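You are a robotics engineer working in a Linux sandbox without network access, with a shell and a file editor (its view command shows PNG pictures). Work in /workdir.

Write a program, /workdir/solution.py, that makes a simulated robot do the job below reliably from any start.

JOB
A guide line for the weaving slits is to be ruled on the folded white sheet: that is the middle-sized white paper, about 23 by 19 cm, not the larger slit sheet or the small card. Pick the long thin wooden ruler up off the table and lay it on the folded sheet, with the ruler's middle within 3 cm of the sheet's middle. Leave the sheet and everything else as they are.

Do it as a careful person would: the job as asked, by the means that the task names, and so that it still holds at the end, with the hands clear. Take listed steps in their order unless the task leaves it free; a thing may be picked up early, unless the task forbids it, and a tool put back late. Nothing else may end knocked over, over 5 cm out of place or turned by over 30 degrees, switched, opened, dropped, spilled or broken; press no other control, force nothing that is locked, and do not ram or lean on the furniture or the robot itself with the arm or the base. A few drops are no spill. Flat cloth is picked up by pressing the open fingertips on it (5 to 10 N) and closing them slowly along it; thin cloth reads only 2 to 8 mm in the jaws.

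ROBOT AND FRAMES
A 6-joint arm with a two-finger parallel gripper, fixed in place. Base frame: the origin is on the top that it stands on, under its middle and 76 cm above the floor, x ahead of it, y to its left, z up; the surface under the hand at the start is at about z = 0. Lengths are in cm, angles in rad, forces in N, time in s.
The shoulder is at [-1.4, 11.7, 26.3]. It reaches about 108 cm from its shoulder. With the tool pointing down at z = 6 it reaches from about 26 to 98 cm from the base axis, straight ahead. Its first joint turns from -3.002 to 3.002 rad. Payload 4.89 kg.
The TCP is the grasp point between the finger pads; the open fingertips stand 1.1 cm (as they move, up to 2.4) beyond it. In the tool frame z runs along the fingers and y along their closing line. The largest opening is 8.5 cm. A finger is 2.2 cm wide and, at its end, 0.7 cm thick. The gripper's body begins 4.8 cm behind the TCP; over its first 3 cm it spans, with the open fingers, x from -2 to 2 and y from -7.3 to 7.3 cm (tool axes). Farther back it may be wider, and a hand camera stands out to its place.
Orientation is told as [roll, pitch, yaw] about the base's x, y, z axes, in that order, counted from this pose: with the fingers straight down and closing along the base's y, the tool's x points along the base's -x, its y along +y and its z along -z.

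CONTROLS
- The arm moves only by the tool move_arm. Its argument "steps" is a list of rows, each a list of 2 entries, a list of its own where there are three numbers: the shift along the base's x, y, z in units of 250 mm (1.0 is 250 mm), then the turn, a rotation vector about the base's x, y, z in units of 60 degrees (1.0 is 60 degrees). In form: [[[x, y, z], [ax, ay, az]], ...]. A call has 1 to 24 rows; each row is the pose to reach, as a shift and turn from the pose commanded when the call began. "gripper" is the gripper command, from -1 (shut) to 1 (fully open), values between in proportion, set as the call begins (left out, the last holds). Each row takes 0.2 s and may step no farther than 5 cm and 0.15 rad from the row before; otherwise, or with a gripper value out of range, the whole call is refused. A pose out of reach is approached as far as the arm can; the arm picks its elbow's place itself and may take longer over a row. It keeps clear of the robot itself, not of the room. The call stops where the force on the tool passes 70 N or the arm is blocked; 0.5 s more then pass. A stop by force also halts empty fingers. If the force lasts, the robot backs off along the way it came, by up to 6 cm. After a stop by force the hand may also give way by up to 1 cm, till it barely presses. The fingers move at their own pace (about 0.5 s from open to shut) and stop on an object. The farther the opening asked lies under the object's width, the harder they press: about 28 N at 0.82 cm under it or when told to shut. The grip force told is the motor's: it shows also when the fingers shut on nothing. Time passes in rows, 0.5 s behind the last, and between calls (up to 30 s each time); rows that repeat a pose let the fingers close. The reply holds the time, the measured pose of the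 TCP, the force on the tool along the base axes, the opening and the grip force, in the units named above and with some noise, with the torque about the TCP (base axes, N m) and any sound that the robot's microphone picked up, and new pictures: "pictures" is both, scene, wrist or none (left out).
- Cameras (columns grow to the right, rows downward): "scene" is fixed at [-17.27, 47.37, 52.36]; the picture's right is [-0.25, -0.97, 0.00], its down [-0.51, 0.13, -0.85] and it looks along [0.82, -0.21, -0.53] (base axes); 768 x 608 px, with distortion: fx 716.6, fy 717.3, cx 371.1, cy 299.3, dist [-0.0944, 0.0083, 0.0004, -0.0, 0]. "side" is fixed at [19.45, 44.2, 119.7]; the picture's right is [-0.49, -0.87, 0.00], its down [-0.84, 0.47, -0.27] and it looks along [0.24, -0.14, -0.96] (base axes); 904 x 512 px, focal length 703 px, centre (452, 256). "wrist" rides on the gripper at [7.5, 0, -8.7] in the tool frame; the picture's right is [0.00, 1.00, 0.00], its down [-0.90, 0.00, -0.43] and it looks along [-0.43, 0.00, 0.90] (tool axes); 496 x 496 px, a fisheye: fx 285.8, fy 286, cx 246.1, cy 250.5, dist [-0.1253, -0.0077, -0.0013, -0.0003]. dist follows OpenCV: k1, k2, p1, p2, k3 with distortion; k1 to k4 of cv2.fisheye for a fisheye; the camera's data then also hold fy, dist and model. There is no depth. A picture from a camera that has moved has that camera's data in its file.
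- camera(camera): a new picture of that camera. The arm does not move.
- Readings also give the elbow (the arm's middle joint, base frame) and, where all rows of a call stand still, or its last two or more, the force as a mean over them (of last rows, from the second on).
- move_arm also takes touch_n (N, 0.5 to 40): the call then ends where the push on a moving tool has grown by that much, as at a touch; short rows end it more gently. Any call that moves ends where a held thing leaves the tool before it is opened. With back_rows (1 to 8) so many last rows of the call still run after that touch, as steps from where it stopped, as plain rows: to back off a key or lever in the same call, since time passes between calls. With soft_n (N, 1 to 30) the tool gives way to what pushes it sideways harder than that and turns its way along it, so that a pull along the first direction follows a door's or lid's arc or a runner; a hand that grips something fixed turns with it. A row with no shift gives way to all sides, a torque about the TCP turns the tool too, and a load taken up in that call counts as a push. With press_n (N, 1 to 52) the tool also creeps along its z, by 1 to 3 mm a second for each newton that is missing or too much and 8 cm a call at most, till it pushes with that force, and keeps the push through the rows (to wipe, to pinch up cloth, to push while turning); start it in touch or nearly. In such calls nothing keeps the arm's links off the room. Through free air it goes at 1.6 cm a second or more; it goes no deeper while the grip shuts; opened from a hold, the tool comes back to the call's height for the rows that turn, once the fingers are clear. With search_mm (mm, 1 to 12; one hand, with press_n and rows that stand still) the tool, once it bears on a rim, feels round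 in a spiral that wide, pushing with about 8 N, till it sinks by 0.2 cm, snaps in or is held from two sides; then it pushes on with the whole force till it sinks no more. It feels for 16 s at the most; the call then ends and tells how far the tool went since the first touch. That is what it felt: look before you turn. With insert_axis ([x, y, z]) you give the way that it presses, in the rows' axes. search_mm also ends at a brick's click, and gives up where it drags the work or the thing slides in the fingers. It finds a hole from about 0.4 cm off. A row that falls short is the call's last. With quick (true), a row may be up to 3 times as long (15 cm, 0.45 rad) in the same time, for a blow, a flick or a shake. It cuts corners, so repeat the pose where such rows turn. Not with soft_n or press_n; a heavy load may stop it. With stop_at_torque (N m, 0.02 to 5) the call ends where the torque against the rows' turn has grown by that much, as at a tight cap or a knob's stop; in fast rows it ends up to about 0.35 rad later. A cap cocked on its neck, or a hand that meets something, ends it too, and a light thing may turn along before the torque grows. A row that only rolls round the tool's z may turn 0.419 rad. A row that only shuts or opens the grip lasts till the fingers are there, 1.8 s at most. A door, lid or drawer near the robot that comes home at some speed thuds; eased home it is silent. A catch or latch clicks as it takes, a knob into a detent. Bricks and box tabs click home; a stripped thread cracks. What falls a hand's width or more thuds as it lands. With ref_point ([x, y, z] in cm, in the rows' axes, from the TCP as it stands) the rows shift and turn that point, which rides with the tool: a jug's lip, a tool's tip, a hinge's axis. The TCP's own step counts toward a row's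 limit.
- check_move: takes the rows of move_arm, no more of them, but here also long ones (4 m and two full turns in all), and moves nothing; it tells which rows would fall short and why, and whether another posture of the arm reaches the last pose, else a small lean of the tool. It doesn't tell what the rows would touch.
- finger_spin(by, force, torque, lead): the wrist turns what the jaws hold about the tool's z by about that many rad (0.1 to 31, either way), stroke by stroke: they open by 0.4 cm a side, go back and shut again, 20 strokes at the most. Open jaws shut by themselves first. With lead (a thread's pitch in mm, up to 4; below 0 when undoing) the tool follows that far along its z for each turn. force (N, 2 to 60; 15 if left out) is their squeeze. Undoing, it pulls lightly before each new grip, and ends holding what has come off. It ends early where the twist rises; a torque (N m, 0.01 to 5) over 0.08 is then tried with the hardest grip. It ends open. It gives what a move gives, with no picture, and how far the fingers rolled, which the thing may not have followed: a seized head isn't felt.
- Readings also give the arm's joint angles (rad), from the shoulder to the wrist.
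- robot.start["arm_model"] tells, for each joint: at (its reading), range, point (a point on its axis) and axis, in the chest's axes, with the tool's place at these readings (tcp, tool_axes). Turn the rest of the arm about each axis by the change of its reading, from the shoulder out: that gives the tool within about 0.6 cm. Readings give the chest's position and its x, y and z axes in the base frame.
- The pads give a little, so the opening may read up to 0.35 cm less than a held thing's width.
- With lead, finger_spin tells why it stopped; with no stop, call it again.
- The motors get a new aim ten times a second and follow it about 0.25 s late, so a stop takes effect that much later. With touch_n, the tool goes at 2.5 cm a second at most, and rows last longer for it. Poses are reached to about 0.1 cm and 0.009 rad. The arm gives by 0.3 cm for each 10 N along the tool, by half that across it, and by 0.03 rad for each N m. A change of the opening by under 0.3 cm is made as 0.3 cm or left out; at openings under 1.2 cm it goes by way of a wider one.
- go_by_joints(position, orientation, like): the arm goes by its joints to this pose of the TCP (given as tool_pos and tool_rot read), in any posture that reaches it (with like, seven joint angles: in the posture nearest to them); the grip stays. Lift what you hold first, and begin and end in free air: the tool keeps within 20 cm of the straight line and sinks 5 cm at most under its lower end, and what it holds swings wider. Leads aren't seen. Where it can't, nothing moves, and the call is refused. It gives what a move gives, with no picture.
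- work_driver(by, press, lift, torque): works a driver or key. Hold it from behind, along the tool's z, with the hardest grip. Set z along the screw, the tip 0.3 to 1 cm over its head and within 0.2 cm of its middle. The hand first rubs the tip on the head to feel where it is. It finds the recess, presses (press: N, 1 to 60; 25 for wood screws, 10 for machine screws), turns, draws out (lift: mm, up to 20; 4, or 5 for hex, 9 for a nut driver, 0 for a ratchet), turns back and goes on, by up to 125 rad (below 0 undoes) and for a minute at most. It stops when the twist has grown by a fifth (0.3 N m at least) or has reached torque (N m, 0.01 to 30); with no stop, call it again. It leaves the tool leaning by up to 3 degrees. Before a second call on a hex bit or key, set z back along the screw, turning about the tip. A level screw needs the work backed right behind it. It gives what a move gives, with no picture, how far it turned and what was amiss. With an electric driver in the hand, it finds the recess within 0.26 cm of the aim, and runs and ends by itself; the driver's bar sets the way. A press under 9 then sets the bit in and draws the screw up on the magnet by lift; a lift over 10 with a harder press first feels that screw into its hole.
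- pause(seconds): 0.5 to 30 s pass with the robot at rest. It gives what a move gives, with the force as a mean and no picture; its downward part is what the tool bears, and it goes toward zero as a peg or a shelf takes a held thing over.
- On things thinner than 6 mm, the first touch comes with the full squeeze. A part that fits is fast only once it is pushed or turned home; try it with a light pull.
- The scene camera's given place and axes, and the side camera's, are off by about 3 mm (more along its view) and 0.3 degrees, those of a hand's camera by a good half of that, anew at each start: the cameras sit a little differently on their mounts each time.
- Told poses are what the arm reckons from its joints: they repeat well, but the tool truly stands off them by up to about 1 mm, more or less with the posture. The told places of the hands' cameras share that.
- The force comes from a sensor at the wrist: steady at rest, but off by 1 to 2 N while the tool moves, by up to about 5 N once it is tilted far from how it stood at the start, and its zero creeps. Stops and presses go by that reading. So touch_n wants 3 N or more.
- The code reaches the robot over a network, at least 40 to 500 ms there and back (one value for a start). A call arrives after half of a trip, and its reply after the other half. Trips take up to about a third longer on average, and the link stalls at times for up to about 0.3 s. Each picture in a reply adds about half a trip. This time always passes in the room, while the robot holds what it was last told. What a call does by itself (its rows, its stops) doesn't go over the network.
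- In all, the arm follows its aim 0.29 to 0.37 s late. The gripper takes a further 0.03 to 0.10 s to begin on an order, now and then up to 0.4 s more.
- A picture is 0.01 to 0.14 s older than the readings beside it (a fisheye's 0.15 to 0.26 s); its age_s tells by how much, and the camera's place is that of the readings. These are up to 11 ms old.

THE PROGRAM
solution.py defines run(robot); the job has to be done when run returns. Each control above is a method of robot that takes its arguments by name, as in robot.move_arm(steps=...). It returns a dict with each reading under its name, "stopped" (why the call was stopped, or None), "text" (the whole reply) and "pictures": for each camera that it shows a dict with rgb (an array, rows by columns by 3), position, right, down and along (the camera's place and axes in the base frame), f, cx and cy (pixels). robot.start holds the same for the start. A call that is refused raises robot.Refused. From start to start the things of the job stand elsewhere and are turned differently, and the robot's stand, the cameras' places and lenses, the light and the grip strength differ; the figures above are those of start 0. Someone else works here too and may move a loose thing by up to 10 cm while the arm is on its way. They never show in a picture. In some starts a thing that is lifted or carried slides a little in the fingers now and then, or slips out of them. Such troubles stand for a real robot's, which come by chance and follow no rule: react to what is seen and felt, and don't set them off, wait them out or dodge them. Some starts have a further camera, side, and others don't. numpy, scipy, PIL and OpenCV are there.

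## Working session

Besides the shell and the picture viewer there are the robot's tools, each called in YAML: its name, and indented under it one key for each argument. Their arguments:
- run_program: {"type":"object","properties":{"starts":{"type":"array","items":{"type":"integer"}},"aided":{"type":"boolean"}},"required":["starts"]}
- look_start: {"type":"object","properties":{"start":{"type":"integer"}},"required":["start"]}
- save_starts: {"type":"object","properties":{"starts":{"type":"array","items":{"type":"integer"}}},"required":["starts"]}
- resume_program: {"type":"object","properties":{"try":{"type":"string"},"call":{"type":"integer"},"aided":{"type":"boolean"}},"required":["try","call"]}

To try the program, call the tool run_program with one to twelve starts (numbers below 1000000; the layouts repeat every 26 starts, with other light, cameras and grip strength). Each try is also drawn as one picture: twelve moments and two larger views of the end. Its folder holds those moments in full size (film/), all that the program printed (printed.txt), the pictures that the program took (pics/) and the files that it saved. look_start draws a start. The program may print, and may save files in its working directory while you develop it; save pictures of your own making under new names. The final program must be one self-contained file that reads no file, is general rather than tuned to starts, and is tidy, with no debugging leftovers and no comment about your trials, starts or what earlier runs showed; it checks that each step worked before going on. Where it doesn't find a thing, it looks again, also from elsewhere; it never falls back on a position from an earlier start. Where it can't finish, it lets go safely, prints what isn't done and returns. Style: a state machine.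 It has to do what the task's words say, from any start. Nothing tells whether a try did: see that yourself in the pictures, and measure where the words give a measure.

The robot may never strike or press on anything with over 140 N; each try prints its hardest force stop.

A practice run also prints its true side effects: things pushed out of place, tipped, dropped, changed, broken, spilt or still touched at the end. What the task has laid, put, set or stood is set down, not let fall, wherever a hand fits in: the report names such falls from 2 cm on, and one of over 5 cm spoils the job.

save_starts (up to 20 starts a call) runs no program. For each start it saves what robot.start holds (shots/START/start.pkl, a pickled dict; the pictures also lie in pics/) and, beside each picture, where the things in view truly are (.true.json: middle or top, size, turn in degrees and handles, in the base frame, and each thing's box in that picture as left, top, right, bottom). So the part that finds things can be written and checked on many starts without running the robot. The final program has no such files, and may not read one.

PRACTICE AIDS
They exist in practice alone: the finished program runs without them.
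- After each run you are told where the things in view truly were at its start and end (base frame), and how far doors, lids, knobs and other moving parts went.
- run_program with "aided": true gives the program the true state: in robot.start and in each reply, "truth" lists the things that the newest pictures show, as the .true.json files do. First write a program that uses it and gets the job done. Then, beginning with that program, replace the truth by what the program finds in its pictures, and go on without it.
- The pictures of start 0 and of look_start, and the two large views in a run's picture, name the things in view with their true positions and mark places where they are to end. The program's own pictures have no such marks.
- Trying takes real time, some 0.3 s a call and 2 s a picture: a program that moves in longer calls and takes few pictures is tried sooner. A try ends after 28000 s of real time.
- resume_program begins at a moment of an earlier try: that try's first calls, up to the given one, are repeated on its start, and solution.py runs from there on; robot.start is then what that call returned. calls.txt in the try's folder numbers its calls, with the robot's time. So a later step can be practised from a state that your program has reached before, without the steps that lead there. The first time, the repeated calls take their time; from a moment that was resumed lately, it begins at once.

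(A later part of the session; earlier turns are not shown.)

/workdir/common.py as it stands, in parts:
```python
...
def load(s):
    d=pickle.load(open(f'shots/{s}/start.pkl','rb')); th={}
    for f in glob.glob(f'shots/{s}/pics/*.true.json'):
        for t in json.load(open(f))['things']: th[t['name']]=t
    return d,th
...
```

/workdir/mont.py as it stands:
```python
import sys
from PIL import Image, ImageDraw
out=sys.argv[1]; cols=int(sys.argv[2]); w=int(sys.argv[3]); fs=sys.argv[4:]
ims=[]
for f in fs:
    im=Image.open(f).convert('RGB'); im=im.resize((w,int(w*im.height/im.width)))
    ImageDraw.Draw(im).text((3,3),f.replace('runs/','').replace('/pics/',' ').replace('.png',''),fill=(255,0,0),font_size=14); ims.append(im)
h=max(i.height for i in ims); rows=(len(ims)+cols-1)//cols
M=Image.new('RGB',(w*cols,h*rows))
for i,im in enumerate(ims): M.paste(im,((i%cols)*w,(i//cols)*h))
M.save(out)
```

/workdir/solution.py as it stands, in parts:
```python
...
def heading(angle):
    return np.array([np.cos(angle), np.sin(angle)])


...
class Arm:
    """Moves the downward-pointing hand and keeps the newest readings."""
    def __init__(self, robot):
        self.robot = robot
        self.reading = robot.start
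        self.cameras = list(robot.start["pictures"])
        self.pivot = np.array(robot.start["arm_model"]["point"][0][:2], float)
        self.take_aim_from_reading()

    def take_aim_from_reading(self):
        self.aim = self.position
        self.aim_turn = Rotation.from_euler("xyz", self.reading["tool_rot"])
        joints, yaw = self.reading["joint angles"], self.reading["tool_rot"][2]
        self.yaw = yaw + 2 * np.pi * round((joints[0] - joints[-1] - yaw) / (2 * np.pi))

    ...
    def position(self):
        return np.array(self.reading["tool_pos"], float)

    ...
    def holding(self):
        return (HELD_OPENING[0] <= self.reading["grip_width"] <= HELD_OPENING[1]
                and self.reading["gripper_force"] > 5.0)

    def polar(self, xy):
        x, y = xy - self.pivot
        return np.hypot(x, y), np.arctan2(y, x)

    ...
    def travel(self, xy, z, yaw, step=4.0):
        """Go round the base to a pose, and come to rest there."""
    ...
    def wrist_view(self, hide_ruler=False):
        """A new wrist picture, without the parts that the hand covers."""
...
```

run_program:
  starts: [4,1,17,15,11,6]

```text
start 4: the program ran to its end; ended at 101 s after 55 calls; force stops 0; side effects: none; picture: runs/004_start4/film.png
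truly, at the start (base frame, cm): wooden ruler middle [37.3, 50.6, 0.2], turned -135.0 degrees; folded white sheet middle [56.7, 19.4, 0.2], its own corners [[68.5, 23.7, 0.0], [56.9, 6.4, 0.0], [56.7, 6.4, 0.1], [68.2, 24.0, 0.1]], 52% lying open; green paper offcut middle [71.4, 45.3, 0.1], its own corners [[72.1, 48.7, 0.1], [69.7, 42.2, 0.2], [70.8, 41.8, 0.2], [73.2, 48.3, 0.1]], 100% lying open; red mechanical pencil middle [47.2, 4.2, 0.4], turned 69.0 degrees
truly, at the end (base frame, cm): wooden ruler middle [37.3, 50.6, 0.2], turned -135.0 degrees; folded white sheet middle [56.7, 19.4, 0.2], its own corners [[68.5, 23.7, 0.0], [56.9, 6.4, 0.0], [56.7, 6.4, 0.1], [68.2, 24.0, 0.1]], 52% lying open; eraser middle [77.4, 10.3, 0.6], turned -155.0 degrees; red felt pen middle [76.0, -2.9, 0.6], turned -136.0 degrees; bone folder middle [68.7, -1.9, 0.3], turned -123.0 degrees; blue felt pen middle [77.7, -5.4, 0.6], turned -141.0 degrees; pen cap middle [72.6, -7.0, 0.6], turned -137.0 degrees; pen cap middle [73.9, -9.2, 0.6], turned -142.0 degrees; orange clamp grip middle [66.5, -10.8, 0.9], turned to -0.0 degrees (shut 0.0, open 32.0); orange paper clamp middle [66.5, -11.4, 0.6], turned 175.0 degrees; artificial rose posy middle [81.0, 23.6, 2.1], turned -135.0 degrees; white card middle [90.5, 11.3, 0.1], its own corners [[92.3, 17.5, 0.0], [84.1, 10.9, 0.0], [88.8, 5.2, 0.0], [96.9, 11.8, 0.0]], 100% lying open; pencil button middle [53.7, 1.5, 0.6], slid to -0.0 (shut 0.0, open 0.2); gift tag middle [59.4, -14.8, 0.1], its own corners [[57.3, -10.0, 0.0], [54.1, -14.5, 0.0], [60.0, -18.6, 0.0], [63.2, -14.1, 0.0]], 100% lying open; red mechanical pencil middle [47.2, 4.2, 0.4], turned 69.0 degrees; glue stick cap middle [53.0, -19.1, 7.6], turned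 -135.0 degrees
truly, parts that move: pencil button slides from 0 (shut) to 2 (open) mm: -0 at the start, -0 to -0 on the way, -0 at the end; orange clamp grip turns from 0 (shut) to 32 (open) degrees: -0 at the start, -0 to -0 on the way, -0 at the end; punch lever turns from 0 (shut) to 13 (open) degrees: -0 at the start, -0 to -0 on the way, -0 at the end; teal glue stick knob turns from 0 (shut) to 540 (open) degrees: -0 at the start, -0 to -0 on the way, -0 at the end; stapler top turns from 0 (shut) to 8 (open) degrees: -0 at the start, -0 to -0 on the way, -0 at the end; middle table drawer slides from 0 (shut) to 320 (open) mm: 0 at the start, 0 to 0 on the way, 0 at the end; left table drawer slides from 0 (shut) to 320 (open) mm: -0 at the start, -0 to -0 on the way, -0 at the end
DBG guess folded sheet [56.84576888 19.36241833] 0.8226853609085083
DBG inspect folded sheet [56.54576888 18.91241833] 55.75000000000001 0.8335497975349426
DBG guess ruler [37.34576888 50.36241833] 0.5588942766189575
DBG inspect ruler [36.79576888 50.81241833] 48.625 0.4685138165950775
DBG guess ruler [ 42.34576888 -24.13758167] 0.37351104617118835
DBG inspect ruler [ 38.74576888 -21.83758167] 43.3 0.3177117109298706
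DBG inspect ruler [ 46.36576888 -15.51758167] 42.599999999999994 0.3643345236778259
DBG inspect ruler [ 46.48576888 -15.25758167] 43.1 0.3296333849430084
DBG guess ruler [36.84576888 50.36241833] 0.5437954664230347
DBG inspect ruler [36.72576888 50.82241833] 48.800000000000004 0.46932530403137207
DBG guess ruler [64.34576888 -9.13758167] 0.4155848026275635
DBG inspect ruler [67.39576888  1.31241833] 86.75 0.32950371503829956
DBG inspect ruler [77.11243555 12.54575167] 161.33333333333331 0.3090527653694153
DBG inspect ruler [85.85209072  8.53885512] 72.7543103448276 0.25036266446113586
DBG guess ruler [37.34576888 50.86241833] 0.486926406621933
DBG inspect ruler [36.77910222 50.829085  ] 48.66666666666668 0.4705994129180908
DBG guess ruler [45.84576888 65.86241833] 0.4566730856895447
DBG inspect ruler [43.12576888 58.52241833] 52.0 0.4370748996734619
DBG inspect ruler [36.87576888 50.77241833] 41.37499999999999 0.47534680366516113
DBG inspect ruler [36.69243555 50.789085  ] 48.74999999999999 0.46703946590423584
DBG guess ruler [36.84576888 50.36241833] 0.5346481204032898
DBG inspect ruler [37.19576888 50.51241833] 40.99999999999999 0.4101561903953552
DBG guess ruler [73.34576888  4.86241833] 0.41747230291366577
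DBG inspect ruler [85.86126184  9.89176106] 149.35093896713616 0.2500000596046448
Not done: the ruler is not known to lie on the sheet's middle; the ruler was not found.

start 1: the program ran to its end; ended at 64 s after 37 calls; force stops 0; side effects: none; picture: runs/004_start1/film.png
truly, at the start (base frame, cm): wooden ruler middle [4.2, 87.8, 0.2], turned -90.0 degrees; folded white sheet middle [26.4, 58.8, 0.2], its own corners [[31.7, 70.1, 0.0], [35.7, 49.7, 0.0], [35.6, 49.6, 0.1], [31.3, 70.2, 0.1]], 52% lying open; middle table drawer middle [7.0, 60.0, -10.0], slid to 0.0 (shut 0.0, open 32.0)
truly, at the end (base frame, cm): wooden ruler middle [26.3, 59.0, 0.3], turned -79.0 degrees; folded white sheet middle [26.4, 58.8, 0.1], its own corners [[31.7, 70.1, 0.0], [35.7, 49.7, 0.0], [35.6, 49.6, 0.2], [31.3, 70.2, 0.2]], 52% lying open; red mechanical pencil middle [30.4, 41.3, 0.4], turned 114.0 degrees; pencil button middle [37.0, 44.0, 0.6], slid to -0.0 (shut 0.0, open 0.2); artificial rose posy middle [40.6, 79.0, 2.1], turned -90.0 degrees; eraser middle [47.5, 67.0, 0.6], turned -110.0 degrees; bone folder middle [50.0, 52.2, 0.3], turned -78.0 degrees; purple paper offcut middle [29.5, 86.2, 0.1], its own corners [[27.1, 86.1, 0.1], [31.3, 84.6, 0.2], [31.9, 86.3, 0.2], [27.7, 87.8, 0.1]], 100% lying open; red felt pen middle [55.8, 56.6, 0.6], turned -91.0 degrees; green paper offcut middle [18.5, 87.5, 0.1], its own corners [[16.5, 90.4, 0.1], [19.5, 84.1, 0.2], [20.6, 84.6, 0.2], [17.6, 90.9, 0.1]], 100% lying open; pink paper offcut middle [23.5, 88.5, 0.1], its own corners [[24.1, 91.3, 0.1], [21.3, 86.6, 0.1], [23.0, 85.6, 0.1], [25.7, 90.4, 0.1]], 100% lying open; pen cap middle [56.2, 51.4, 0.6], turned -92.0 degrees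; middle table drawer middle [7.0, 60.0, -10.0], slid to 0.0 (shut 0.0, open 32.0); orange clamp grip middle [54.7, 44.4, 0.9], turned to -0.0 degrees (shut 0.0, open 32.0); orange paper clamp middle [55.1, 43.9, 0.6], turned -140.0 degrees; blue felt pen middle [58.8, 56.0, 0.6], turned -96.0 degrees
truly, parts that move: middle table drawer slides from 0 (shut) to 320 (open) mm: 0 at the start, 0 to 0 on the way, 0 at the end; pencil button slides from 0 (shut) to 2 (open) mm: -0 at the start, -0 to -0 on the way, -0 at the end; orange clamp grip turns from 0 (shut) to 32 (open) degrees: -0 at the start, -0 to -0 on the way, -0 at the end; left table drawer slides from 0 (shut) to 320 (open) mm: -0 at the start, -0 to -0 on the way, -0 at the end; lamp head turns from 0 (shut) to 45 (open) degrees: 0 at the start, 0 to 0 on the way, 0 at the end
DBG guess folded sheet [26.6577111  58.43436846] 0.8296608924865723
DBG inspect folded sheet [26.4077111  58.48436846] 100.375 0.8103346824645996
DBG guess ruler [ 4.1577111  87.93436846] 0.910973072052002
DBG inspect ruler [ 4.3177111  87.75436846] 89.69999999999999 0.654963493347168
DBG approach 0.6338440179824829 -0.6770552270004899 -8.20365749038752 2.4000000000000035
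The ruler is not where it was: looking again.
DBG inspect ruler [12.5777111  85.43436846] 92.19999999999999 0.6517883539199829
DBG inspect ruler [12.6277111  85.43436846] 92.25000000000001 0.6533200740814209
DBG approach 0.6129374504089355 0.19984580724814743 -0.007851963151813853 0.24999999999999717
DBG touch [12.67 85.43  2.1 ] [-0.1, 0.0, 1.1]
DBG grip [12.66 85.42  2.31] [0.1, 0.0, 0.1] 3.0 24.5
DBG carry [26.4077111  58.43436846] 0.6168870329856873 [-0.07203599  0.39346006] 0.0
DBG down [26.31 58.93  2.41] [-0.6, 0.5, 1.0] 3.0 stopped in row 14: the force on the tool changed by as much as was asked; the commanded pose now lies on the row's line, as far along as the tool got
DBG inspect folded sheet [26.4077111  58.43436846] 101.0 0.6275654435157776
DBG check [26.36 59.03] 0.7566324472427368
Done: the ruler lies on the folded sheet, 0.6 cm from its middle.

start 17: the program ran to its end; ended at 57 s after 42 calls; force stops 0; side effects: none; picture: runs/004_start17/film.png
truly, at the start (base frame, cm): wooden ruler middle [11.7, 82.5, 0.2], turned -90.0 degrees; folded white sheet middle [26.4, 58.8, 0.2], its own corners [[31.7, 70.1, 0.0], [35.7, 49.8, 0.0], [35.6, 49.6, 0.1], [31.3, 70.2, 0.1]], 52% lying open
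truly, at the end (base frame, cm): wooden ruler middle [26.2, 59.0, 0.3], turned -80.0 degrees; folded white sheet middle [26.4, 58.8, 0.1], its own corners [[31.7, 70.1, 0.0], [35.7, 49.8, 0.0], [35.6, 49.6, 0.2], [31.3, 70.2, 0.2]], 52% lying open; red mechanical pencil middle [30.4, 41.3, 0.4], turned 114.0 degrees; pencil button middle [37.0, 44.0, 0.6], slid to -0.0 (shut 0.0, open 0.2); artificial rose posy middle [40.6, 79.0, 2.1], turned -90.0 degrees; eraser middle [47.5, 67.0, 0.6], turned -110.0 degrees; bone folder middle [49.9, 52.3, 0.3], turned -78.0 degrees; purple paper offcut middle [29.5, 86.2, 0.1], its own corners [[27.1, 86.1, 0.1], [31.3, 84.6, 0.2], [31.9, 86.3, 0.2], [27.7, 87.8, 0.1]], 100% lying open; red felt pen middle [55.8, 56.7, 0.6], turned -91.0 degrees; green paper offcut middle [18.5, 87.5, 0.1], its own corners [[16.5, 90.4, 0.1], [19.5, 84.1, 0.2], [20.5, 84.6, 0.2], [17.6, 90.9, 0.1]], 100% lying open; pen cap middle [56.2, 51.4, 0.6], turned -92.0 degrees; middle table drawer middle [7.0, 60.0, -10.0], slid to 0.0 (shut 0.0, open 32.0); pink paper offcut middle [23.5, 88.5, 0.1], its own corners [[24.1, 91.3, 0.1], [21.3, 86.6, 0.1], [23.0, 85.6, 0.1], [25.7, 90.4, 0.1]], 100% lying open; orange clamp grip middle [54.7, 44.4, 0.9], turned to -0.0 degrees (shut 0.0, open 32.0); orange paper clamp middle [55.1, 43.9, 0.6], turned -140.0 degrees; blue felt pen middle [58.8, 56.1, 0.6], turned -96.0 degrees
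truly, parts that move: middle table drawer slides from 0 (shut) to 320 (open) mm: 0 at the start, 0 to 0 on the way, 0 at the end; orange clamp grip turns from 0 (shut) to 32 (open) degrees: -0 at the start, -0 to -0 on the way, -0 at the end; pencil button slides from 0 (shut) to 2 (open) mm: -0 at the start, -0 to -0 on the way, -0 at the end; left table drawer slides from 0 (shut) to 320 (open) mm: -0 at the start, -0 to -0 on the way, -0 at the end; lamp head turns from 0 (shut) to 45 (open) degrees: 0 at the start, 0 to 0 on the way, 0 at the end
DBG guess folded sheet [26.1497901  58.18219141] 0.8390939235687256
DBG inspect folded sheet [26.2997901  58.38219141] 100.5 0.7210338115692139
DBG guess ruler [11.1497901  83.18219141] 0.9109839797019958
DBG inspect ruler [11.5997901  82.23219141] 89.75000000000001 0.6552271246910095
DBG approach 0.5778977274894714 -12.445383673434813 -0.04339438030865917 0.19545454545448124
The ruler is not where it was: looking again.
DBG inspect ruler [11.6397901  82.25219141] 89.80000000000001 0.6538834571838379
DBG approach 0.5788143277168274 -12.414480785788006 0.03421660394323956 -0.13673469387757314
The ruler is not where it was: looking again.
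DBG inspect ruler [11.6397901  82.25219141] 90.0 0.6537086963653564
DBG approach 0.5780221223831177 -0.27692307692306883 0.053846153846155397 -0.23076923076922717
DBG touch [11.67 82.27  2.16] [0.1, 0.2, 1.2]
DBG grip [11.68 82.24  2.39] [0.2, 0.0, 0.3] 3.0 30.8
DBG carry [26.26645677 58.24885808] 0.6203014850616455 [-0.07289421  0.39330196] 0.0
DBG down [26.21 58.79  2.46] [0.2, -0.2, 1.5] 3.0 stopped in row 14: the force on the tool changed by as much as was asked; the commanded pose now lies on the row's line, as far along as the tool got
DBG inspect folded sheet [26.3497901  58.28219141] 101.0 0.6305177807807922
DBG check [26.26 58.79] 0.595487117767334
Done: the ruler lies on the folded sheet, 0.5 cm from its middle.

start 15: the program ran to its end; ended at 286 s after 219 calls; force stops 0; side effects: wooden ruler was let fall 4 cm into its place; picture: runs/004_start15/film.png
truly, at the start (base frame, cm): wooden ruler middle [14.6, 47.1, 0.2], turned -90.0 degrees; folded white sheet middle [26.4, 53.8, 0.2], its own corners [[31.7, 65.1, 0.0], [35.7, 44.7, 0.0], [35.6, 44.6, 0.1], [31.3, 65.2, 0.1]], 52% lying open; pencil button middle [37.0, 39.0, 0.6], slid to -0.0 (shut 0.0, open 0.2); red mechanical pencil middle [30.4, 36.3, 0.4], turned 114.0 degrees; glue stick cap middle [51.0, 24.0, 7.6], turned -90.0 degrees; teal glue stick middle [51.0, 24.0, 3.6], turned -90.0 degrees; gift tag middle [52.5, 31.5, 0.1], its own corners [[47.6, 33.4, 0.0], [48.6, 28.0, 0.0], [55.6, 29.2, 0.0], [54.7, 34.7, 0.0]], 100% lying open; orange clamp grip middle [54.7, 39.4, 0.9], turned to -0.0 degrees (shut 0.0, open 32.0); bone folder middle [50.0, 47.2, 0.3], turned -78.0 degrees; teal glue stick knob middle [51.0, 24.0, 0.7], turned to -0.0 degrees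 (shut 0.0, open 540.0); orange paper clamp middle [55.1, 38.9, 0.6], turned -140.0 degrees; slit weaving sheet middle [30.0, 17.5, 0.1], its own corners [[15.5, 28.4, 0.0], [14.9, 7.4, 0.0], [44.5, 6.6, 0.0], [45.1, 27.6, 0.0]], 100% lying open; pen cap middle [56.2, 46.4, 0.6], turned -92.0 degrees; pen cap middle [58.7, 45.7, 0.6], turned -97.0 degrees; red felt pen middle [55.8, 51.6, 0.6], turned -91.0 degrees; blue felt pen middle [58.8, 51.0, 0.6], turned -96.0 degrees
truly, at the end (base frame, cm): wooden ruler middle [20.2, 50.8, 0.3], turned -85.0 degrees; folded white sheet middle [26.5, 53.8, 0.1], its own corners [[31.7, 65.1, 0.0], [35.7, 44.8, 0.0], [35.7, 44.6, 0.2], [31.4, 65.2, 0.2]], 53% lying open; red mechanical pencil middle [30.4, 36.3, 0.4], turned 114.0 degrees; pencil button middle [37.0, 39.0, 0.6], slid to -0.0 (shut 0.0, open 0.2); artificial rose posy middle [40.6, 74.0, 2.1], turned -90.0 degrees; eraser middle [47.5, 62.0, 0.6], turned -110.0 degrees; bone folder middle [50.0, 47.2, 0.3], turned -78.0 degrees; purple paper offcut middle [29.5, 81.2, 0.1], its own corners [[27.1, 81.1, 0.1], [31.3, 79.6, 0.2], [31.9, 81.3, 0.2], [27.7, 82.8, 0.1]], 100% lying open; slit weaving sheet middle [30.0, 17.5, 0.1], its own corners [[15.5, 28.4, 0.0], [14.9, 7.4, 0.0], [44.5, 6.6, 0.0], [45.1, 27.6, 0.0]], 100% lying open; red felt pen middle [55.8, 51.6, 0.6], turned -91.0 degrees; orange clamp grip middle [54.7, 39.4, 0.9], turned to -0.0 degrees (shut 0.0, open 32.0); pen cap middle [56.2, 46.4, 0.6], turned -92.0 degrees; orange paper clamp middle [55.1, 38.9, 0.6], turned -140.0 degrees; gift tag middle [52.5, 31.5, 0.1], its own corners [[47.6, 33.4, 0.0], [48.6, 28.0, 0.0], [55.6, 29.2, 0.0], [54.7, 34.7, 0.0]], 100% lying open; blue felt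 pen middle [58.8, 51.0, 0.6], turned -96.0 degrees; pen cap middle [58.7, 45.7, 0.6], turned -97.0 degrees
truly, parts that move: pencil button slides from 0 (shut) to 2 (open) mm: -0 at the start, -0 to -0 on the way, -0 at the end; orange clamp grip turns from 0 (shut) to 32 (open) degrees: -0 at the start, -0 to -0 on the way, -0 at the end; teal glue stick knob turns from 0 (shut) to 540 (open) degrees: -0 at the start, -0 to -0 on the way, -0 at the end
t where it was: looking again.
DBG inspect ruler [20.38       50.63666667] 95.12500000000001 0.6102571487426758
DBG approach 0.5570250749588013 -9.527775320303698 0.010522692700154856 -0.18750000000000105
The ruler is not where it was: looking again.
DBG inspect ruler [20.43       50.68666667] 94.75000000000001 0.6111160516738892
DBG approach 0.5567917227745056 -9.612144809669685 0.03243953189137484 0.06818181818181857
The ruler is not where it was: looking again.
DBG inspect ruler [20.38       50.63666667] 95.12500000000001 0.6065176725387573
DBG approach 0.5572284460067749 -9.525200811370125 0.008485327228075809 -0.24621212121212827
The ruler is not where it was: looking again.
DBG inspect ruler [20.43       50.68666667] 94.75000000000001 0.6110000014305115
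DBG approach 0.556959867477417 -9.652407186525805 0.023622091550973986 0.053030303030304746
The ruler is not where it was: looking again.
DBG inspect ruler [20.39666667 50.65333333] 95.16666666666667 0.6077463626861572
DBG approach 0.554558277130127 -9.484866688072959 0.023936659376926652 -0.22727272727272008
The ruler is not where it was: looking again.
DBG inspect ruler [20.42166667 50.65333333] 94.875 0.6114264726638794
DBG approach 0.5561555624008179 -9.500952256861238 -0.022080029943618528 0.06617647058824465
The ruler is not where it was: looking again.
DBG inspect ruler [20.38833333 50.62      ] 95.16666666666667 0.6088259816169739
DBG approach 0.5523971915245056 -9.463830591554306 0.030496977080561854 -0.2604166666666653
The ruler is not where it was: looking again.
DBG inspect ruler [20.42166667 50.65333333] 94.83333333333334 0.6065227389335632
DBG approach 0.5557790994644165 -9.634671104279066 0.029040051908516395 -0.14761904761905176
The ruler is not where it was: looking again.
DBG inspect ruler [20.39666667 50.65333333] 95.0 0.6095800995826721
DBG approach 0.5576214790344238 -9.484103863438422 0.0054025536494994655 -0.13636363636364984
The ruler is not where it was: looking again.
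DBG inspect ruler [20.37166667 50.65333333] 95.125 0.6029868721961975
DBG approach 0.5554773211479187 -9.573366049412899 0.0022459968912562855 -0.30147058823528583
The ruler is not where it was: looking again.
DBG inspect ruler [20.42166667 50.70333333] 94.75000000000001 0.6062416434288025
DBG approach 0.5581735968589783 -9.65233159373067 0.016997715023574826 -0.014705882352930534
The ruler is not where it was: looking again.
Not done: the ruler is not known to lie on the sheet's middle; it took too many steps.

start 11: the program ran to its end; ended at 64 s after 48 calls; force stops 0; side effects: none; picture: runs/004_start11/film.png
truly, at the start (base frame, cm): wooden ruler middle [46.7, -36.8, 0.2], turned 135.0 degrees; folded white sheet middle [30.0, -67.3, 0.2], its own corners [[34.3, -79.1, 0.0], [17.0, -67.5, 0.0], [17.0, -67.3, 0.1], [34.6, -78.8, 0.1]], 52% lying open; red mechanical pencil middle [14.8, -57.8, 0.4], turned -21.0 degrees; slit weaving sheet middle [1.8, -44.2, 0.1], its own corners [[19.7, -41.6, 0.0], [5.3, -26.4, 0.0], [-16.2, -46.8, 0.0], [-1.8, -62.0, 0.0]], 100% lying open; pencil button middle [12.1, -64.3, 0.6], slid to -0.0 (shut 0.0, open 0.2); middle table drawer middle [44.5, -54.5, -10.0], slid to 0.0 (shut 0.0, open 32.0)
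truly, at the end (base frame, cm): wooden ruler middle [45.2, -31.6, 0.2], turned 135.0 degrees; folded white sheet middle [30.0, -67.3, 0.2], its own corners [[34.3, -79.1, 0.0], [17.0, -67.5, 0.0], [17.0, -67.3, 0.1], [34.6, -78.8, 0.1]], 52% lying open; glue stick cap middle [-8.5, -63.6, 7.6], turned 135.0 degrees; teal glue stick middle [-8.5, -63.6, 3.6], turned 135.0 degrees; teal glue stick knob middle [-8.5, -63.6, 0.7], turned to -0.0 degrees (shut 0.0, open 540.0); slit weaving sheet middle [1.8, -44.2, 0.1], its own corners [[19.7, -41.6, 0.0], [5.3, -26.4, 0.0], [-16.2, -46.8, 0.0], [-1.8, -62.0, 0.0]], 100% lying open; gift tag middle [-4.2, -70.0, 0.1], its own corners [[0.6, -67.9, 0.0], [-3.9, -64.7, 0.0], [-8.0, -70.6, 0.0], [-3.5, -73.8, 0.0]], 100% lying open; pencil button middle [12.1, -64.3, 0.6], slid to -0.0 (shut 0.0, open 0.2); red mechanical pencil middle [14.8, -57.8, 0.4], turned -21.0 degrees; punch lever middle [-21.7, -61.3, 4.7], turned to -0.0 degrees (shut 0.0, open 13.0); orange clamp grip middle [-0.2, -77.1, 0.9], turned to -0.0 degrees (shut 0.0, open 32.0); orange paper clamp middle [-0.8, -77.1, 0.6], turned 85.0 degrees; hole punch middle [-22.1, -61.7, 2.2], turned 135.0 degrees; bone folder middle [8.7, -79.3, 0.3], turned 147.0 degrees; pen cap middle [3.6, -83.2, 0.6], turned 133.0 degrees; orange colouring pencil middle [-17.2, -79.1, 9.0], turned 30.0 degrees
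truly, parts that move: pencil button slides from 0 (shut) to 2 (open) mm: -0 at the start, -0 to -0 on the way, -0 at the end; middle table drawer slides from 0 (shut) to 320 (open) mm: 0 at the start, 0 to 0 on the way, 0 at the end; orange clamp grip turns from 0 (shut) to 32 (open) degrees: -0 at the start, -0 to -0 on the way, -0 at the end; right table drawer slides from 0 (shut) to 320 (open) mm: 0 at the start, 0 to 0 on the way, 0 at the end; teal glue stick knob turns from 0 (shut) to 540 (open) degrees: -0 at the start, -0 to -0 on the way, -0 at the end; punch lever turns from 0 (shut) to 13 (open) degrees: -0 at the start, -0 to -0 on the way, -0 at the end
DBG guess folded sheet [ 30.40608727 -67.38940629] 0.8125364780426025
DBG inspect folded sheet [ 29.80608727 -67.18940629] 145.49999999999997 0.6268747448921204
DBG guess ruler [ 46.40608727 -36.88940629] 0.8578778505325317
DBG inspect ruler [ 46.55608727 -36.73940629] 135.0 0.6444268226623535
DBG approach 0.44933533668518066 3.883648013593806 -2.7685950124919496 -4.346153846153815
The ruler is not where it was: looking again.
DBG inspect ruler [ 44.47608727 -30.49940629] 131.99999999999997 0.4523787200450897
DBG inspect ruler [ 45.6094206  -30.96607296] 139.0 0.4717307984828949
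DBG guess ruler [ 45.40608727 -31.38940629] 0.5076858997344971
DBG inspect ruler [ 45.50608727 -31.03940629] 138.25 0.4744422435760498
DBG guess ruler [  6.40608727 -49.38940629] 0.4224284887313843
DBG inspect ruler [  7.56608727 -51.16940629] 43.4 0.3640458881855011
DBG inspect ruler [  7.53275393 -51.20273963] 43.33333333333333 0.36661383509635925
DBG guess ruler [ 45.90608727 -31.88940629] 0.5227816104888916
DBG inspect ruler [ 45.50608727 -31.03940629] 138.49999999999997 0.47437071800231934
DBG guess ruler [ 15.40608727 -84.38940629] 0.43364858627319336
DBG inspect ruler [ 20.48301034 -97.72530373] 83.92948717948717 0.2678951919078827
DBG guess ruler [ 45.90608727 -31.88940629] 0.5808902382850647
DBG inspect ruler [ 45.50608727 -31.08940629] 138.49999999999997 0.47832974791526794
DBG guess ruler [ 15.40608727 -84.38940629] 0.4394899904727936
DBG inspect ruler [ 20.53287298 -97.77690629] 84.41964285714288 0.2777165174484253
Not done: the ruler is not known to lie on the sheet's middle; the arm could not move on (a pose is out of reach).

start 6: the program ran to its end; ended at 42 s after 28 calls; force stops 0; side effects: none; picture: runs/004_start6/film.png
truly, at the start (base frame, cm): wooden ruler middle [12.4, 49.6, 0.2], turned -90.0 degrees; folded white sheet middle [26.4, 53.8, 0.2], its own corners [[31.7, 65.1, 0.0], [35.7, 44.7, 0.0], [35.6, 44.6, 0.1], [31.3, 65.2, 0.1]], 52% lying open; red mechanical pencil middle [30.4, 36.3, 0.4], turned 114.0 degrees; pencil button middle [37.0, 39.0, 0.6], slid to -0.0 (shut 0.0, open 0.2); middle table drawer middle [7.0, 55.0, -10.0], slid to 0.0 (shut 0.0, open 32.0); slit weaving sheet middle [30.0, 17.5, 0.1], its own corners [[15.5, 28.4, 0.0], [14.9, 7.4, 0.0], [44.5, 6.6, 0.0], [45.1, 27.6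, 0.0]], 100% lying open; bone folder middle [50.0, 47.2, 0.3], turned -78.0 degrees; artificial rose posy middle [40.6, 74.0, 2.1], turned -90.0 degrees; eraser middle [47.5, 62.0, 0.6], turned -110.0 degrees; glue stick cap middle [51.0, 24.0, 7.6], turned -90.0 degrees; teal glue stick middle [51.0, 24.0, 3.6], turned -90.0 degrees; orange clamp grip middle [54.7, 39.4, 0.9], turned to -0.0 degrees (shut 0.0, open 32.0); gift tag middle [52.5, 31.5, 0.1], its own corners [[47.6, 33.4, 0.0], [48.6, 28.0, 0.0], [55.6, 29.2, 0.0], [54.7, 34.7, 0.0]], 100% lying open; green paper offcut middle [18.5, 82.5, 0.1], its own corners [[16.5, 85.4, 0.1], [19.5, 79.1, 0.2], [20.6, 79.6, 0.2], [17.6, 85.9, 0.1]], 100% lying open
truly, at the end (base frame, cm): wooden ruler middle [26.6, 53.9, 0.3], turned -79.0 degrees; folded white sheet middle [26.4, 53.8, 0.1], its own corners [[31.7, 65.1, 0.0], [35.7, 44.7, 0.0], [35.6, 44.6, 0.2], [31.3, 65.2, 0.2]], 52% lying open; red mechanical pencil middle [30.4, 36.3, 0.4], turned 114.0 degrees; pencil button middle [37.0, 39.0, 0.6], slid to -0.0 (shut 0.0, open 0.2); artificial rose posy middle [40.6, 74.0, 2.1], turned -90.0 degrees; eraser middle [47.5, 62.0, 0.6], turned -110.0 degrees; bone folder middle [50.0, 47.2, 0.3], turned -78.0 degrees; purple paper offcut middle [29.5, 81.2, 0.1], its own corners [[27.1, 81.1, 0.1], [31.3, 79.6, 0.2], [31.9, 81.3, 0.2], [27.7, 82.8, 0.1]], 100% lying open; red felt pen middle [55.8, 51.6, 0.6], turned -91.0 degrees; green paper offcut middle [18.5, 82.5, 0.1], its own corners [[16.5, 85.4, 0.1], [19.5, 79.1, 0.2], [20.6, 79.6, 0.2], [17.6, 85.9, 0.1]], 100% lying open; pink paper offcut middle [23.5, 83.5, 0.1], its own corners [[24.1, 86.3, 0.1], [21.3, 81.6, 0.1], [23.0, 80.6, 0.1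], [25.7, 85.4, 0.1]], 100% lying open; pen cap middle [56.2, 46.4, 0.6], turned -92.0 degrees; middle table drawer middle [7.0, 55.0, -10.0], slid to 0.0 (shut 0.0, open 32.0); orange clamp grip middle [54.7, 39.4, 0.9], turned to -0.0 degrees (shut 0.0, open 32.0); orange paper clamp middle [55.1, 38.9, 0.6], turned -140.0 degrees; blue felt pen middle [58.8, 51.0, 0.6], turned -96.0 degrees
truly, parts that move: pencil button slides from 0 (shut) to 2 (open) mm: -0 at the start, -0 to -0 on the way, -0 at the end; middle table drawer slides from 0 (shut) to 320 (open) mm: 0 at the start, 0 to 0 on the way, 0 at the end; orange clamp grip turns from 0 (shut) to 32 (open) degrees: -0 at the start, -0 to -0 on the way, -0 at the end
DBG guess folded sheet [26.32564058 53.40428625] 0.7844170928001404
DBG inspect folded sheet [26.52564058 53.80428625] 100.50000000000001 0.8120123744010925
DBG guess ruler [12.82564058 49.40428625] 0.9109755754470825
DBG inspect ruler [12.57564058 49.85428625] 90.25 0.6503558158874512
DBG approach 0.585789680480957 -0.12004249077934015 -0.00947630769303757 -0.4000000000000006
DBG touch [12.57 49.84  2.19] [-0.1, 0.2, 0.8]
DBG grip [12.56 49.84  2.38] [-0.2, -0.1, 0.3] 3.0 20.6
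DBG carry [26.42564058 53.75428625] 0.5874324440956116 [-0.07289421  0.39330196] 0.0
DBG down [26.49 54.17  2.49] [0.0, -0.2, 0.2] 3.0 stopped in row 13: the force on the tool changed by as much as was asked; the commanded pose now lies on the row's line, as far along as the tool got
DBG inspect folded sheet [26.52564058 53.70428625] 101.0 0.6243298649787903
DBG check [26.84 54.17] 0.6677232980728149
Done: the ruler lies on the folded sheet, 0.6 cm from its middle.
```

```bash
cd /workdir; head -14 runs/004_start15/printed.txt; head -30 runs/004_start15/calls.txt | cut -c1-150; ls runs/004_start4/pics | grep wrist.png | head -5;  ls runs/004_start11/pics | grep wrist.png | head -8;  ls runs/004_start15/pics | grep wrist.png | head -9; cat runs/004_start4/pics/000_wrist.json
```

```text
DBG guess folded sheet [26.00177294 53.45969739] 0.7462679147720337
DBG inspect folded sheet [26.60177294 53.45969739] 100.50000000000001 0.746121346950531
DBG guess ruler [15.00177294 46.95969739] 0.9109470248222351
DBG inspect ruler [14.80177294 46.90969739] 89.66666666666667 0.6519035696983337
DBG approach 0.5768581628799438 -12.325715865002364 -0.022990144008100653 0.08974358974359753
The ruler is not where it was: looking again.
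DBG inspect ruler [14.80177294 46.90969739] 90.0 0.6520218253135681
DBG approach 0.5780045986175537 -12.300000000000004 0.05000000000000631 -0.24999999999998446
The ruler is not where it was: looking again.
DBG inspect ruler [14.80177294 46.90969739] 89.6 0.6518704891204834
DBG approach 0.576755940914154 -0.3150272299736869 0.0028007811596698403 0.27500000000000835
DBG touch [14.77 46.94  2.18] [0.0, 0.3, 2.0]
DBG grip [14.76 46.93  2.36] [-0.9, 0.1, 1.7] 3.0 32.1
The ruler is not in the jaws: looking for it again.
1 0.2 s camera
2 0.5 s camera
3 0.8 s camera
4 6.6 s move_arm
5 6.8 s camera
6 7.4 s camera
7 7.7 s camera
8 8.0 s camera
9 11.8 s move_arm
10 12.0 s camera
11 14.3 s move_arm
12 15.7 s move_arm
13 17.4 s move_arm
14 17.6 s camera
15 19.7 s move_arm
16 21.0 s move_arm
17 21.3 s camera
18 23.2 s move_arm
19 24.6 s move_arm
20 26.3 s move_arm
21 26.5 s camera
22 28.6 s move_arm
23 29.9 s move_arm
24 30.1 s camera
25 32.1 s move_arm
26 33.4 s move_arm
27 35.1 s move_arm
28 35.3 s camera
29 40.2 s move_arm
30 41.6 s move_arm
000_wrist.png
001_wrist.png
006_wrist.png
007_wrist.png
012_wrist.png
000_wrist.png
001_wrist.png
005_wrist.png
006_wrist.png
010_wrist.png
015_wrist.png
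019_wrist.png
021_wrist.png
000_wrist.png
001_wrist.png
006_wrist.png
007_wrist.png
011_wrist.png
016_wrist.png
020_wrist.png
025_wrist.png
028_wrist.png
{"position": [28.14, 38.45, 33.57], "right": [0.0001, 1.0, -0.0004], "down": [0.9034, 0.0002, 0.4287], "along": [0.4287, -0.0003, -0.9034], "f": 285.8, "cx": 246.1, "cy": 250.5, "fy": 286.0, "dist": [-0.1253, -0.0077, -0.0013, -0.0003], "model": "fisheye", "age_s": 0.179}
```

```bash
cd /workdir; cat > replay.py <<'E'
import json,numpy as np,cv2
from PIL import Image
from scipy.spatial.transform import Rotation as Rot
import solution as S
def pic(f):
    p=json.load(open(f.replace('.png','.json')))
    for k in ('position','right','down','along','dist'):
        if k in p: p[k]=np.array(p[k])
    p['rgb']=np.array(Image.open(f).convert('RGB')); return p
class Fake:
    def __init__(s,d): s.start=d
    def camera(s,camera): return s.start
def wview(f,w,**kw):
    p=pic(f); yaw=np.arctan2(p['right'][1],p['right'][0])-np.pi/2
    pos=p['position']+[7.5*np.cos(yaw),7.5*np.sin(yaw),-8.77]
    d={'pictures':{'wrist':p},'tool_pos':pos,'tool_rot':[0,0,yaw],'grip_width':w,'joint angles':[0,0],'arm_model':{'point':[[6,0,0]]}}
    a=S.Arm(Fake(d)); v=a.wrist_view(**kw); v.tcp=pos; v.yaw=yaw; return v
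def overlay(v):
    im=v.camera['rgb'].copy(); c,_=cv2.findContours(1-v.usable,cv2.RETR_LIST,cv2.CHAIN_APPROX_NONE); cv2.drawContours(im,c,-1,(255,0,255),1); return im
def sheet(ims,cols,out='pics/a.png'):
    h,w=ims[0].shape[:2]; rows=(len(ims)+cols-1)//cols; M=np.zeros((rows*h,cols*w,3),np.uint8)
    for i,im in enumerate(ims): M[i//cols*h:i//cols*h+h,i%cols*w:i%cols*w+w]=im
    Image.fromarray(M).save(out)
E
ls runs/004_start15/pics | grep wrist.png | sed -n 10,12p | tr '\n' ' '; ls runs/004_start6/pics | grep wrist.png | tr '\n' ' '
python3 - <<'E'
from replay import *
L=[('004_start4',12,8.5),('004_start11',15,4.5),('004_start11',19,4.5),('004_start15',11,8.5),('004_start15',16,4.5),('004_start15',28,4.5)]
sheet([overlay(wview(f'runs/{r}/pics/{n:03d}_wrist.png',w)) for r,n,w in L],3)
E
```

```text
033_wrist.png 044_wrist.png 049_wrist.png 000_wrist.png 001_wrist.png 006_wrist.png 007_wrist.png 011_wrist.png 016_wrist.png 024_wrist.png 034_wrist.png 
```

View /workdir/pics/a.png

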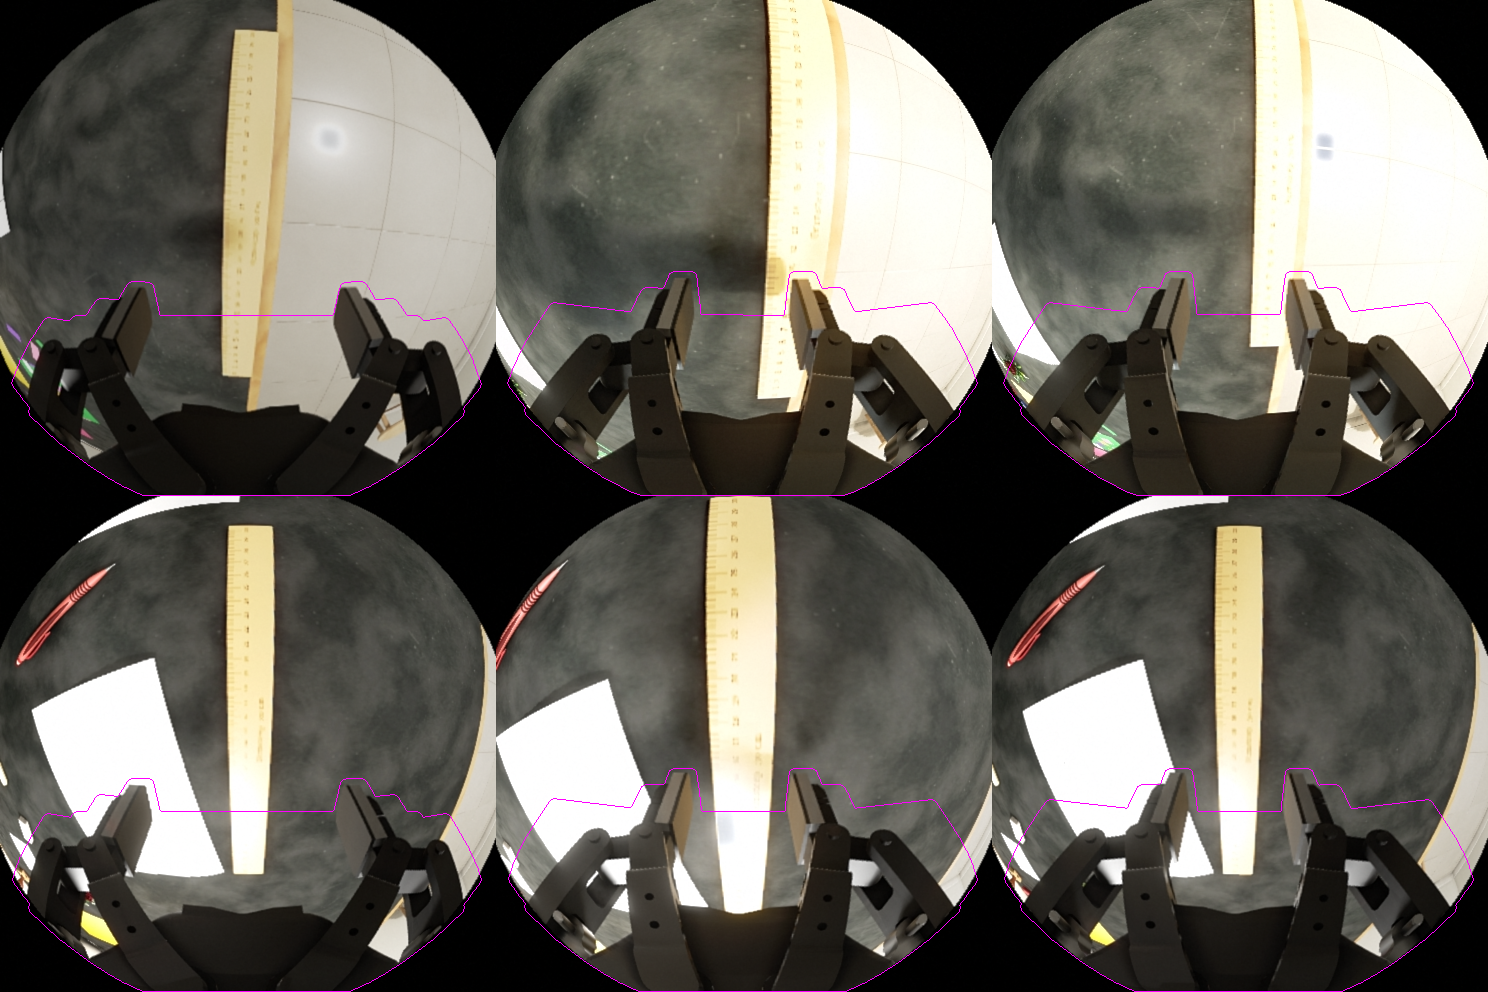

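```bash
cd /workdir; sed -n 29,42p runs/004_start15/calls.txt | cut -c1-200 | tr '\n' ';'; echo; tail -8 runs/004_start11/calls.txt | tr '\n' ';'; ls runs/004_start11/film; python3 - <<'E'
import json,glob
for f in sorted(glob.glob('/workdir/runs/004_start11/pics/*wrist.json'))[-5:]:
    p=json.load(open(f)); print(f[-14:],p['position'],p['right'])
E
python3 mont.py pics/a.png 3 520 runs/004_start11/film/$(ls runs/004_start11/film | tail -4 | head -1) runs/004_start15/pics/044_wrist.png runs/004_start15/pics/049_wrist.png
```

```text
29 40.2 s move_arm;30 41.6 s move_arm;31 43.3 s move_arm;32 45.0 s move_arm;33 46.3 s move_arm;34 48.0 s move_arm;35 49.6 s move_arm;36 50.9 s move_arm;37 51.1 s camera;38 53.1 s move_arm;39 54.4 s move_arm;40 56.1 s move_arm;41 56.4 s camera;42 58.5 s move_arm;
41 51.3 s camera;42 51.4 s camera;43 54.9 s move_arm;44 55.0 s camera;45 60.2 s move_arm;46 60.3 s camera;47 63.2 s move_arm;48 64.3 s move_arm;00_0s.png
01_0s.png
02_5s.png
03_17s.png
04_20s.png
05_27s.png
06_32s.png
07_34s.png
08_43s.png
09_51s.png
10_60s.png
11_64s.png
039_wrist.json [40.46, -26.93, 18.77] [0.6684, 0.7438, -0.0012]
042_wrist.json [9.18, -80.38, 18.8] [0.5432, 0.8395, -0.0017]
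046_wrist.json [37.5, -20.53, 36.81] [0.543, 0.8397, -0.0023]
050_wrist.json [40.43, -26.91, 18.76] [0.6699, 0.7424, -0.0033]
053_wrist.json [9.13, -80.31, 18.78] [0.5488, 0.836, 0.0011]
```

View /workdir/pics/a.png

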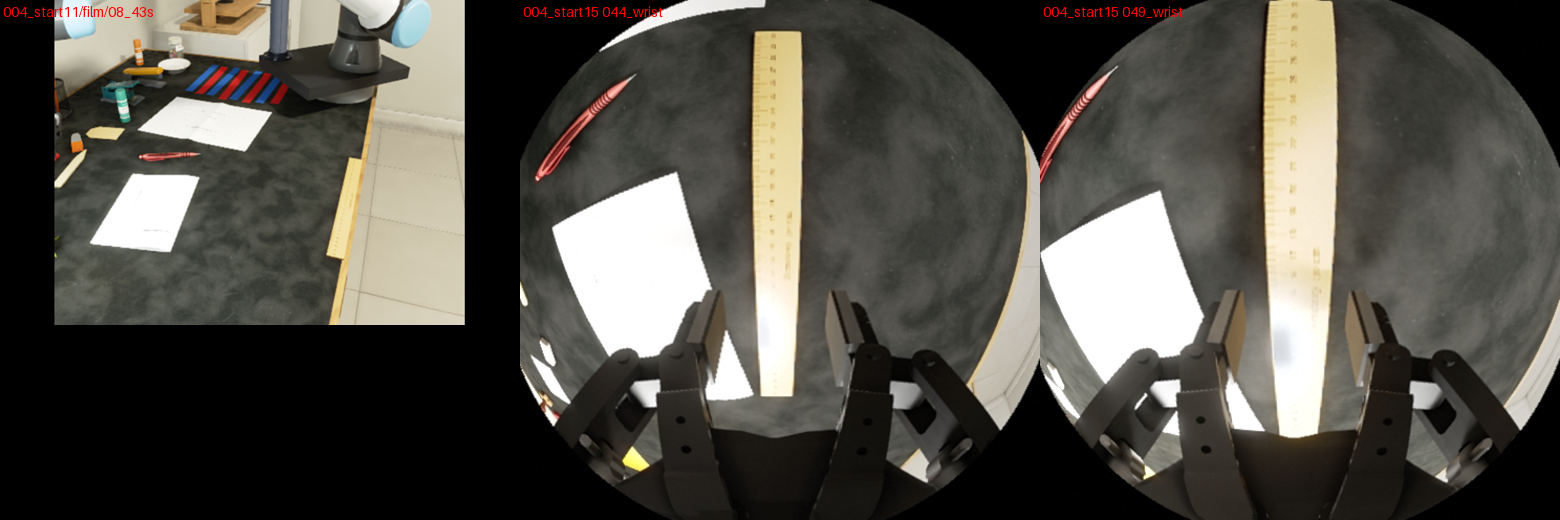

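```bash
cd /workdir; sed -n 14,32p runs/004_start15/printed.txt | cut -c1-130; cp solution.py v1.py; cat >> solution.py <<'E'

def run(robot):
    robot.start.setdefault('arm_model', {'point': [[6, 0, 0]]})
    arm = Arm(robot)
    print(robot.start['text'])
    work = np.array([43.0, -47.0])
    bearing = arm.polar(work)[1] - 0.6
    try:
        arm.travel(arm.pivot + 45 * heading(bearing), 10, bearing)
    except Obstructed as e:
        print(e)
    print(arm.pivot + 45 * heading(bearing), arm.reading['text'])
    print(robot.check_move(steps=[[[0, -2.0, 0], [0, 0, 0]]]))
E
```

```text
The ruler is not in the jaws: looking for it again.
DBG inspect ruler [14.88 46.89] 89.30000000000001 0.6521824598312378
DBG approach 0.5780714750289917 -12.35235830504189 0.03732930828663919 0.013725490196065105
The ruler is not where it was: looking again.
DBG inspect ruler [14.83 46.94] 89.25000000000001 0.6525650024414062
DBG approach 0.5780822038650513 -12.33417277540733 -0.059759537827521574 0.15677966101693314
The ruler is not where it was: looking again.
DBG inspect ruler [14.88 46.89] 89.25000000000001 0.6515998244285583
DBG approach 0.577957272529602 -12.385373697452765 0.02388251337324757 0.03999999999999751
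The ruler is not where it was: looking again.
DBG inspect ruler [14.88 46.89] 89.4 0.6525680422782898
DBG approach 0.5785394310951233 -12.418145155171368 0.04230260982169712 -0.04893617021276616
The ruler is not where it was: looking again.
DBG inspect ruler [14.855 46.89 ] 89.125 0.653195321559906
DBG approach 0.5773324966430664 -12.350850533344673 -0.03861480259488159 0.16250000000000261
The ruler is not where it was: looking again.
DBG inspect ruler [14.855 46.89 ] 89.5 0.6520097255706787
DBG approach 0.5780168771743774 -12.337520385857246 0.05331383017429329 -0.23170731707316533
The ruler is not where it was: looking again.
```

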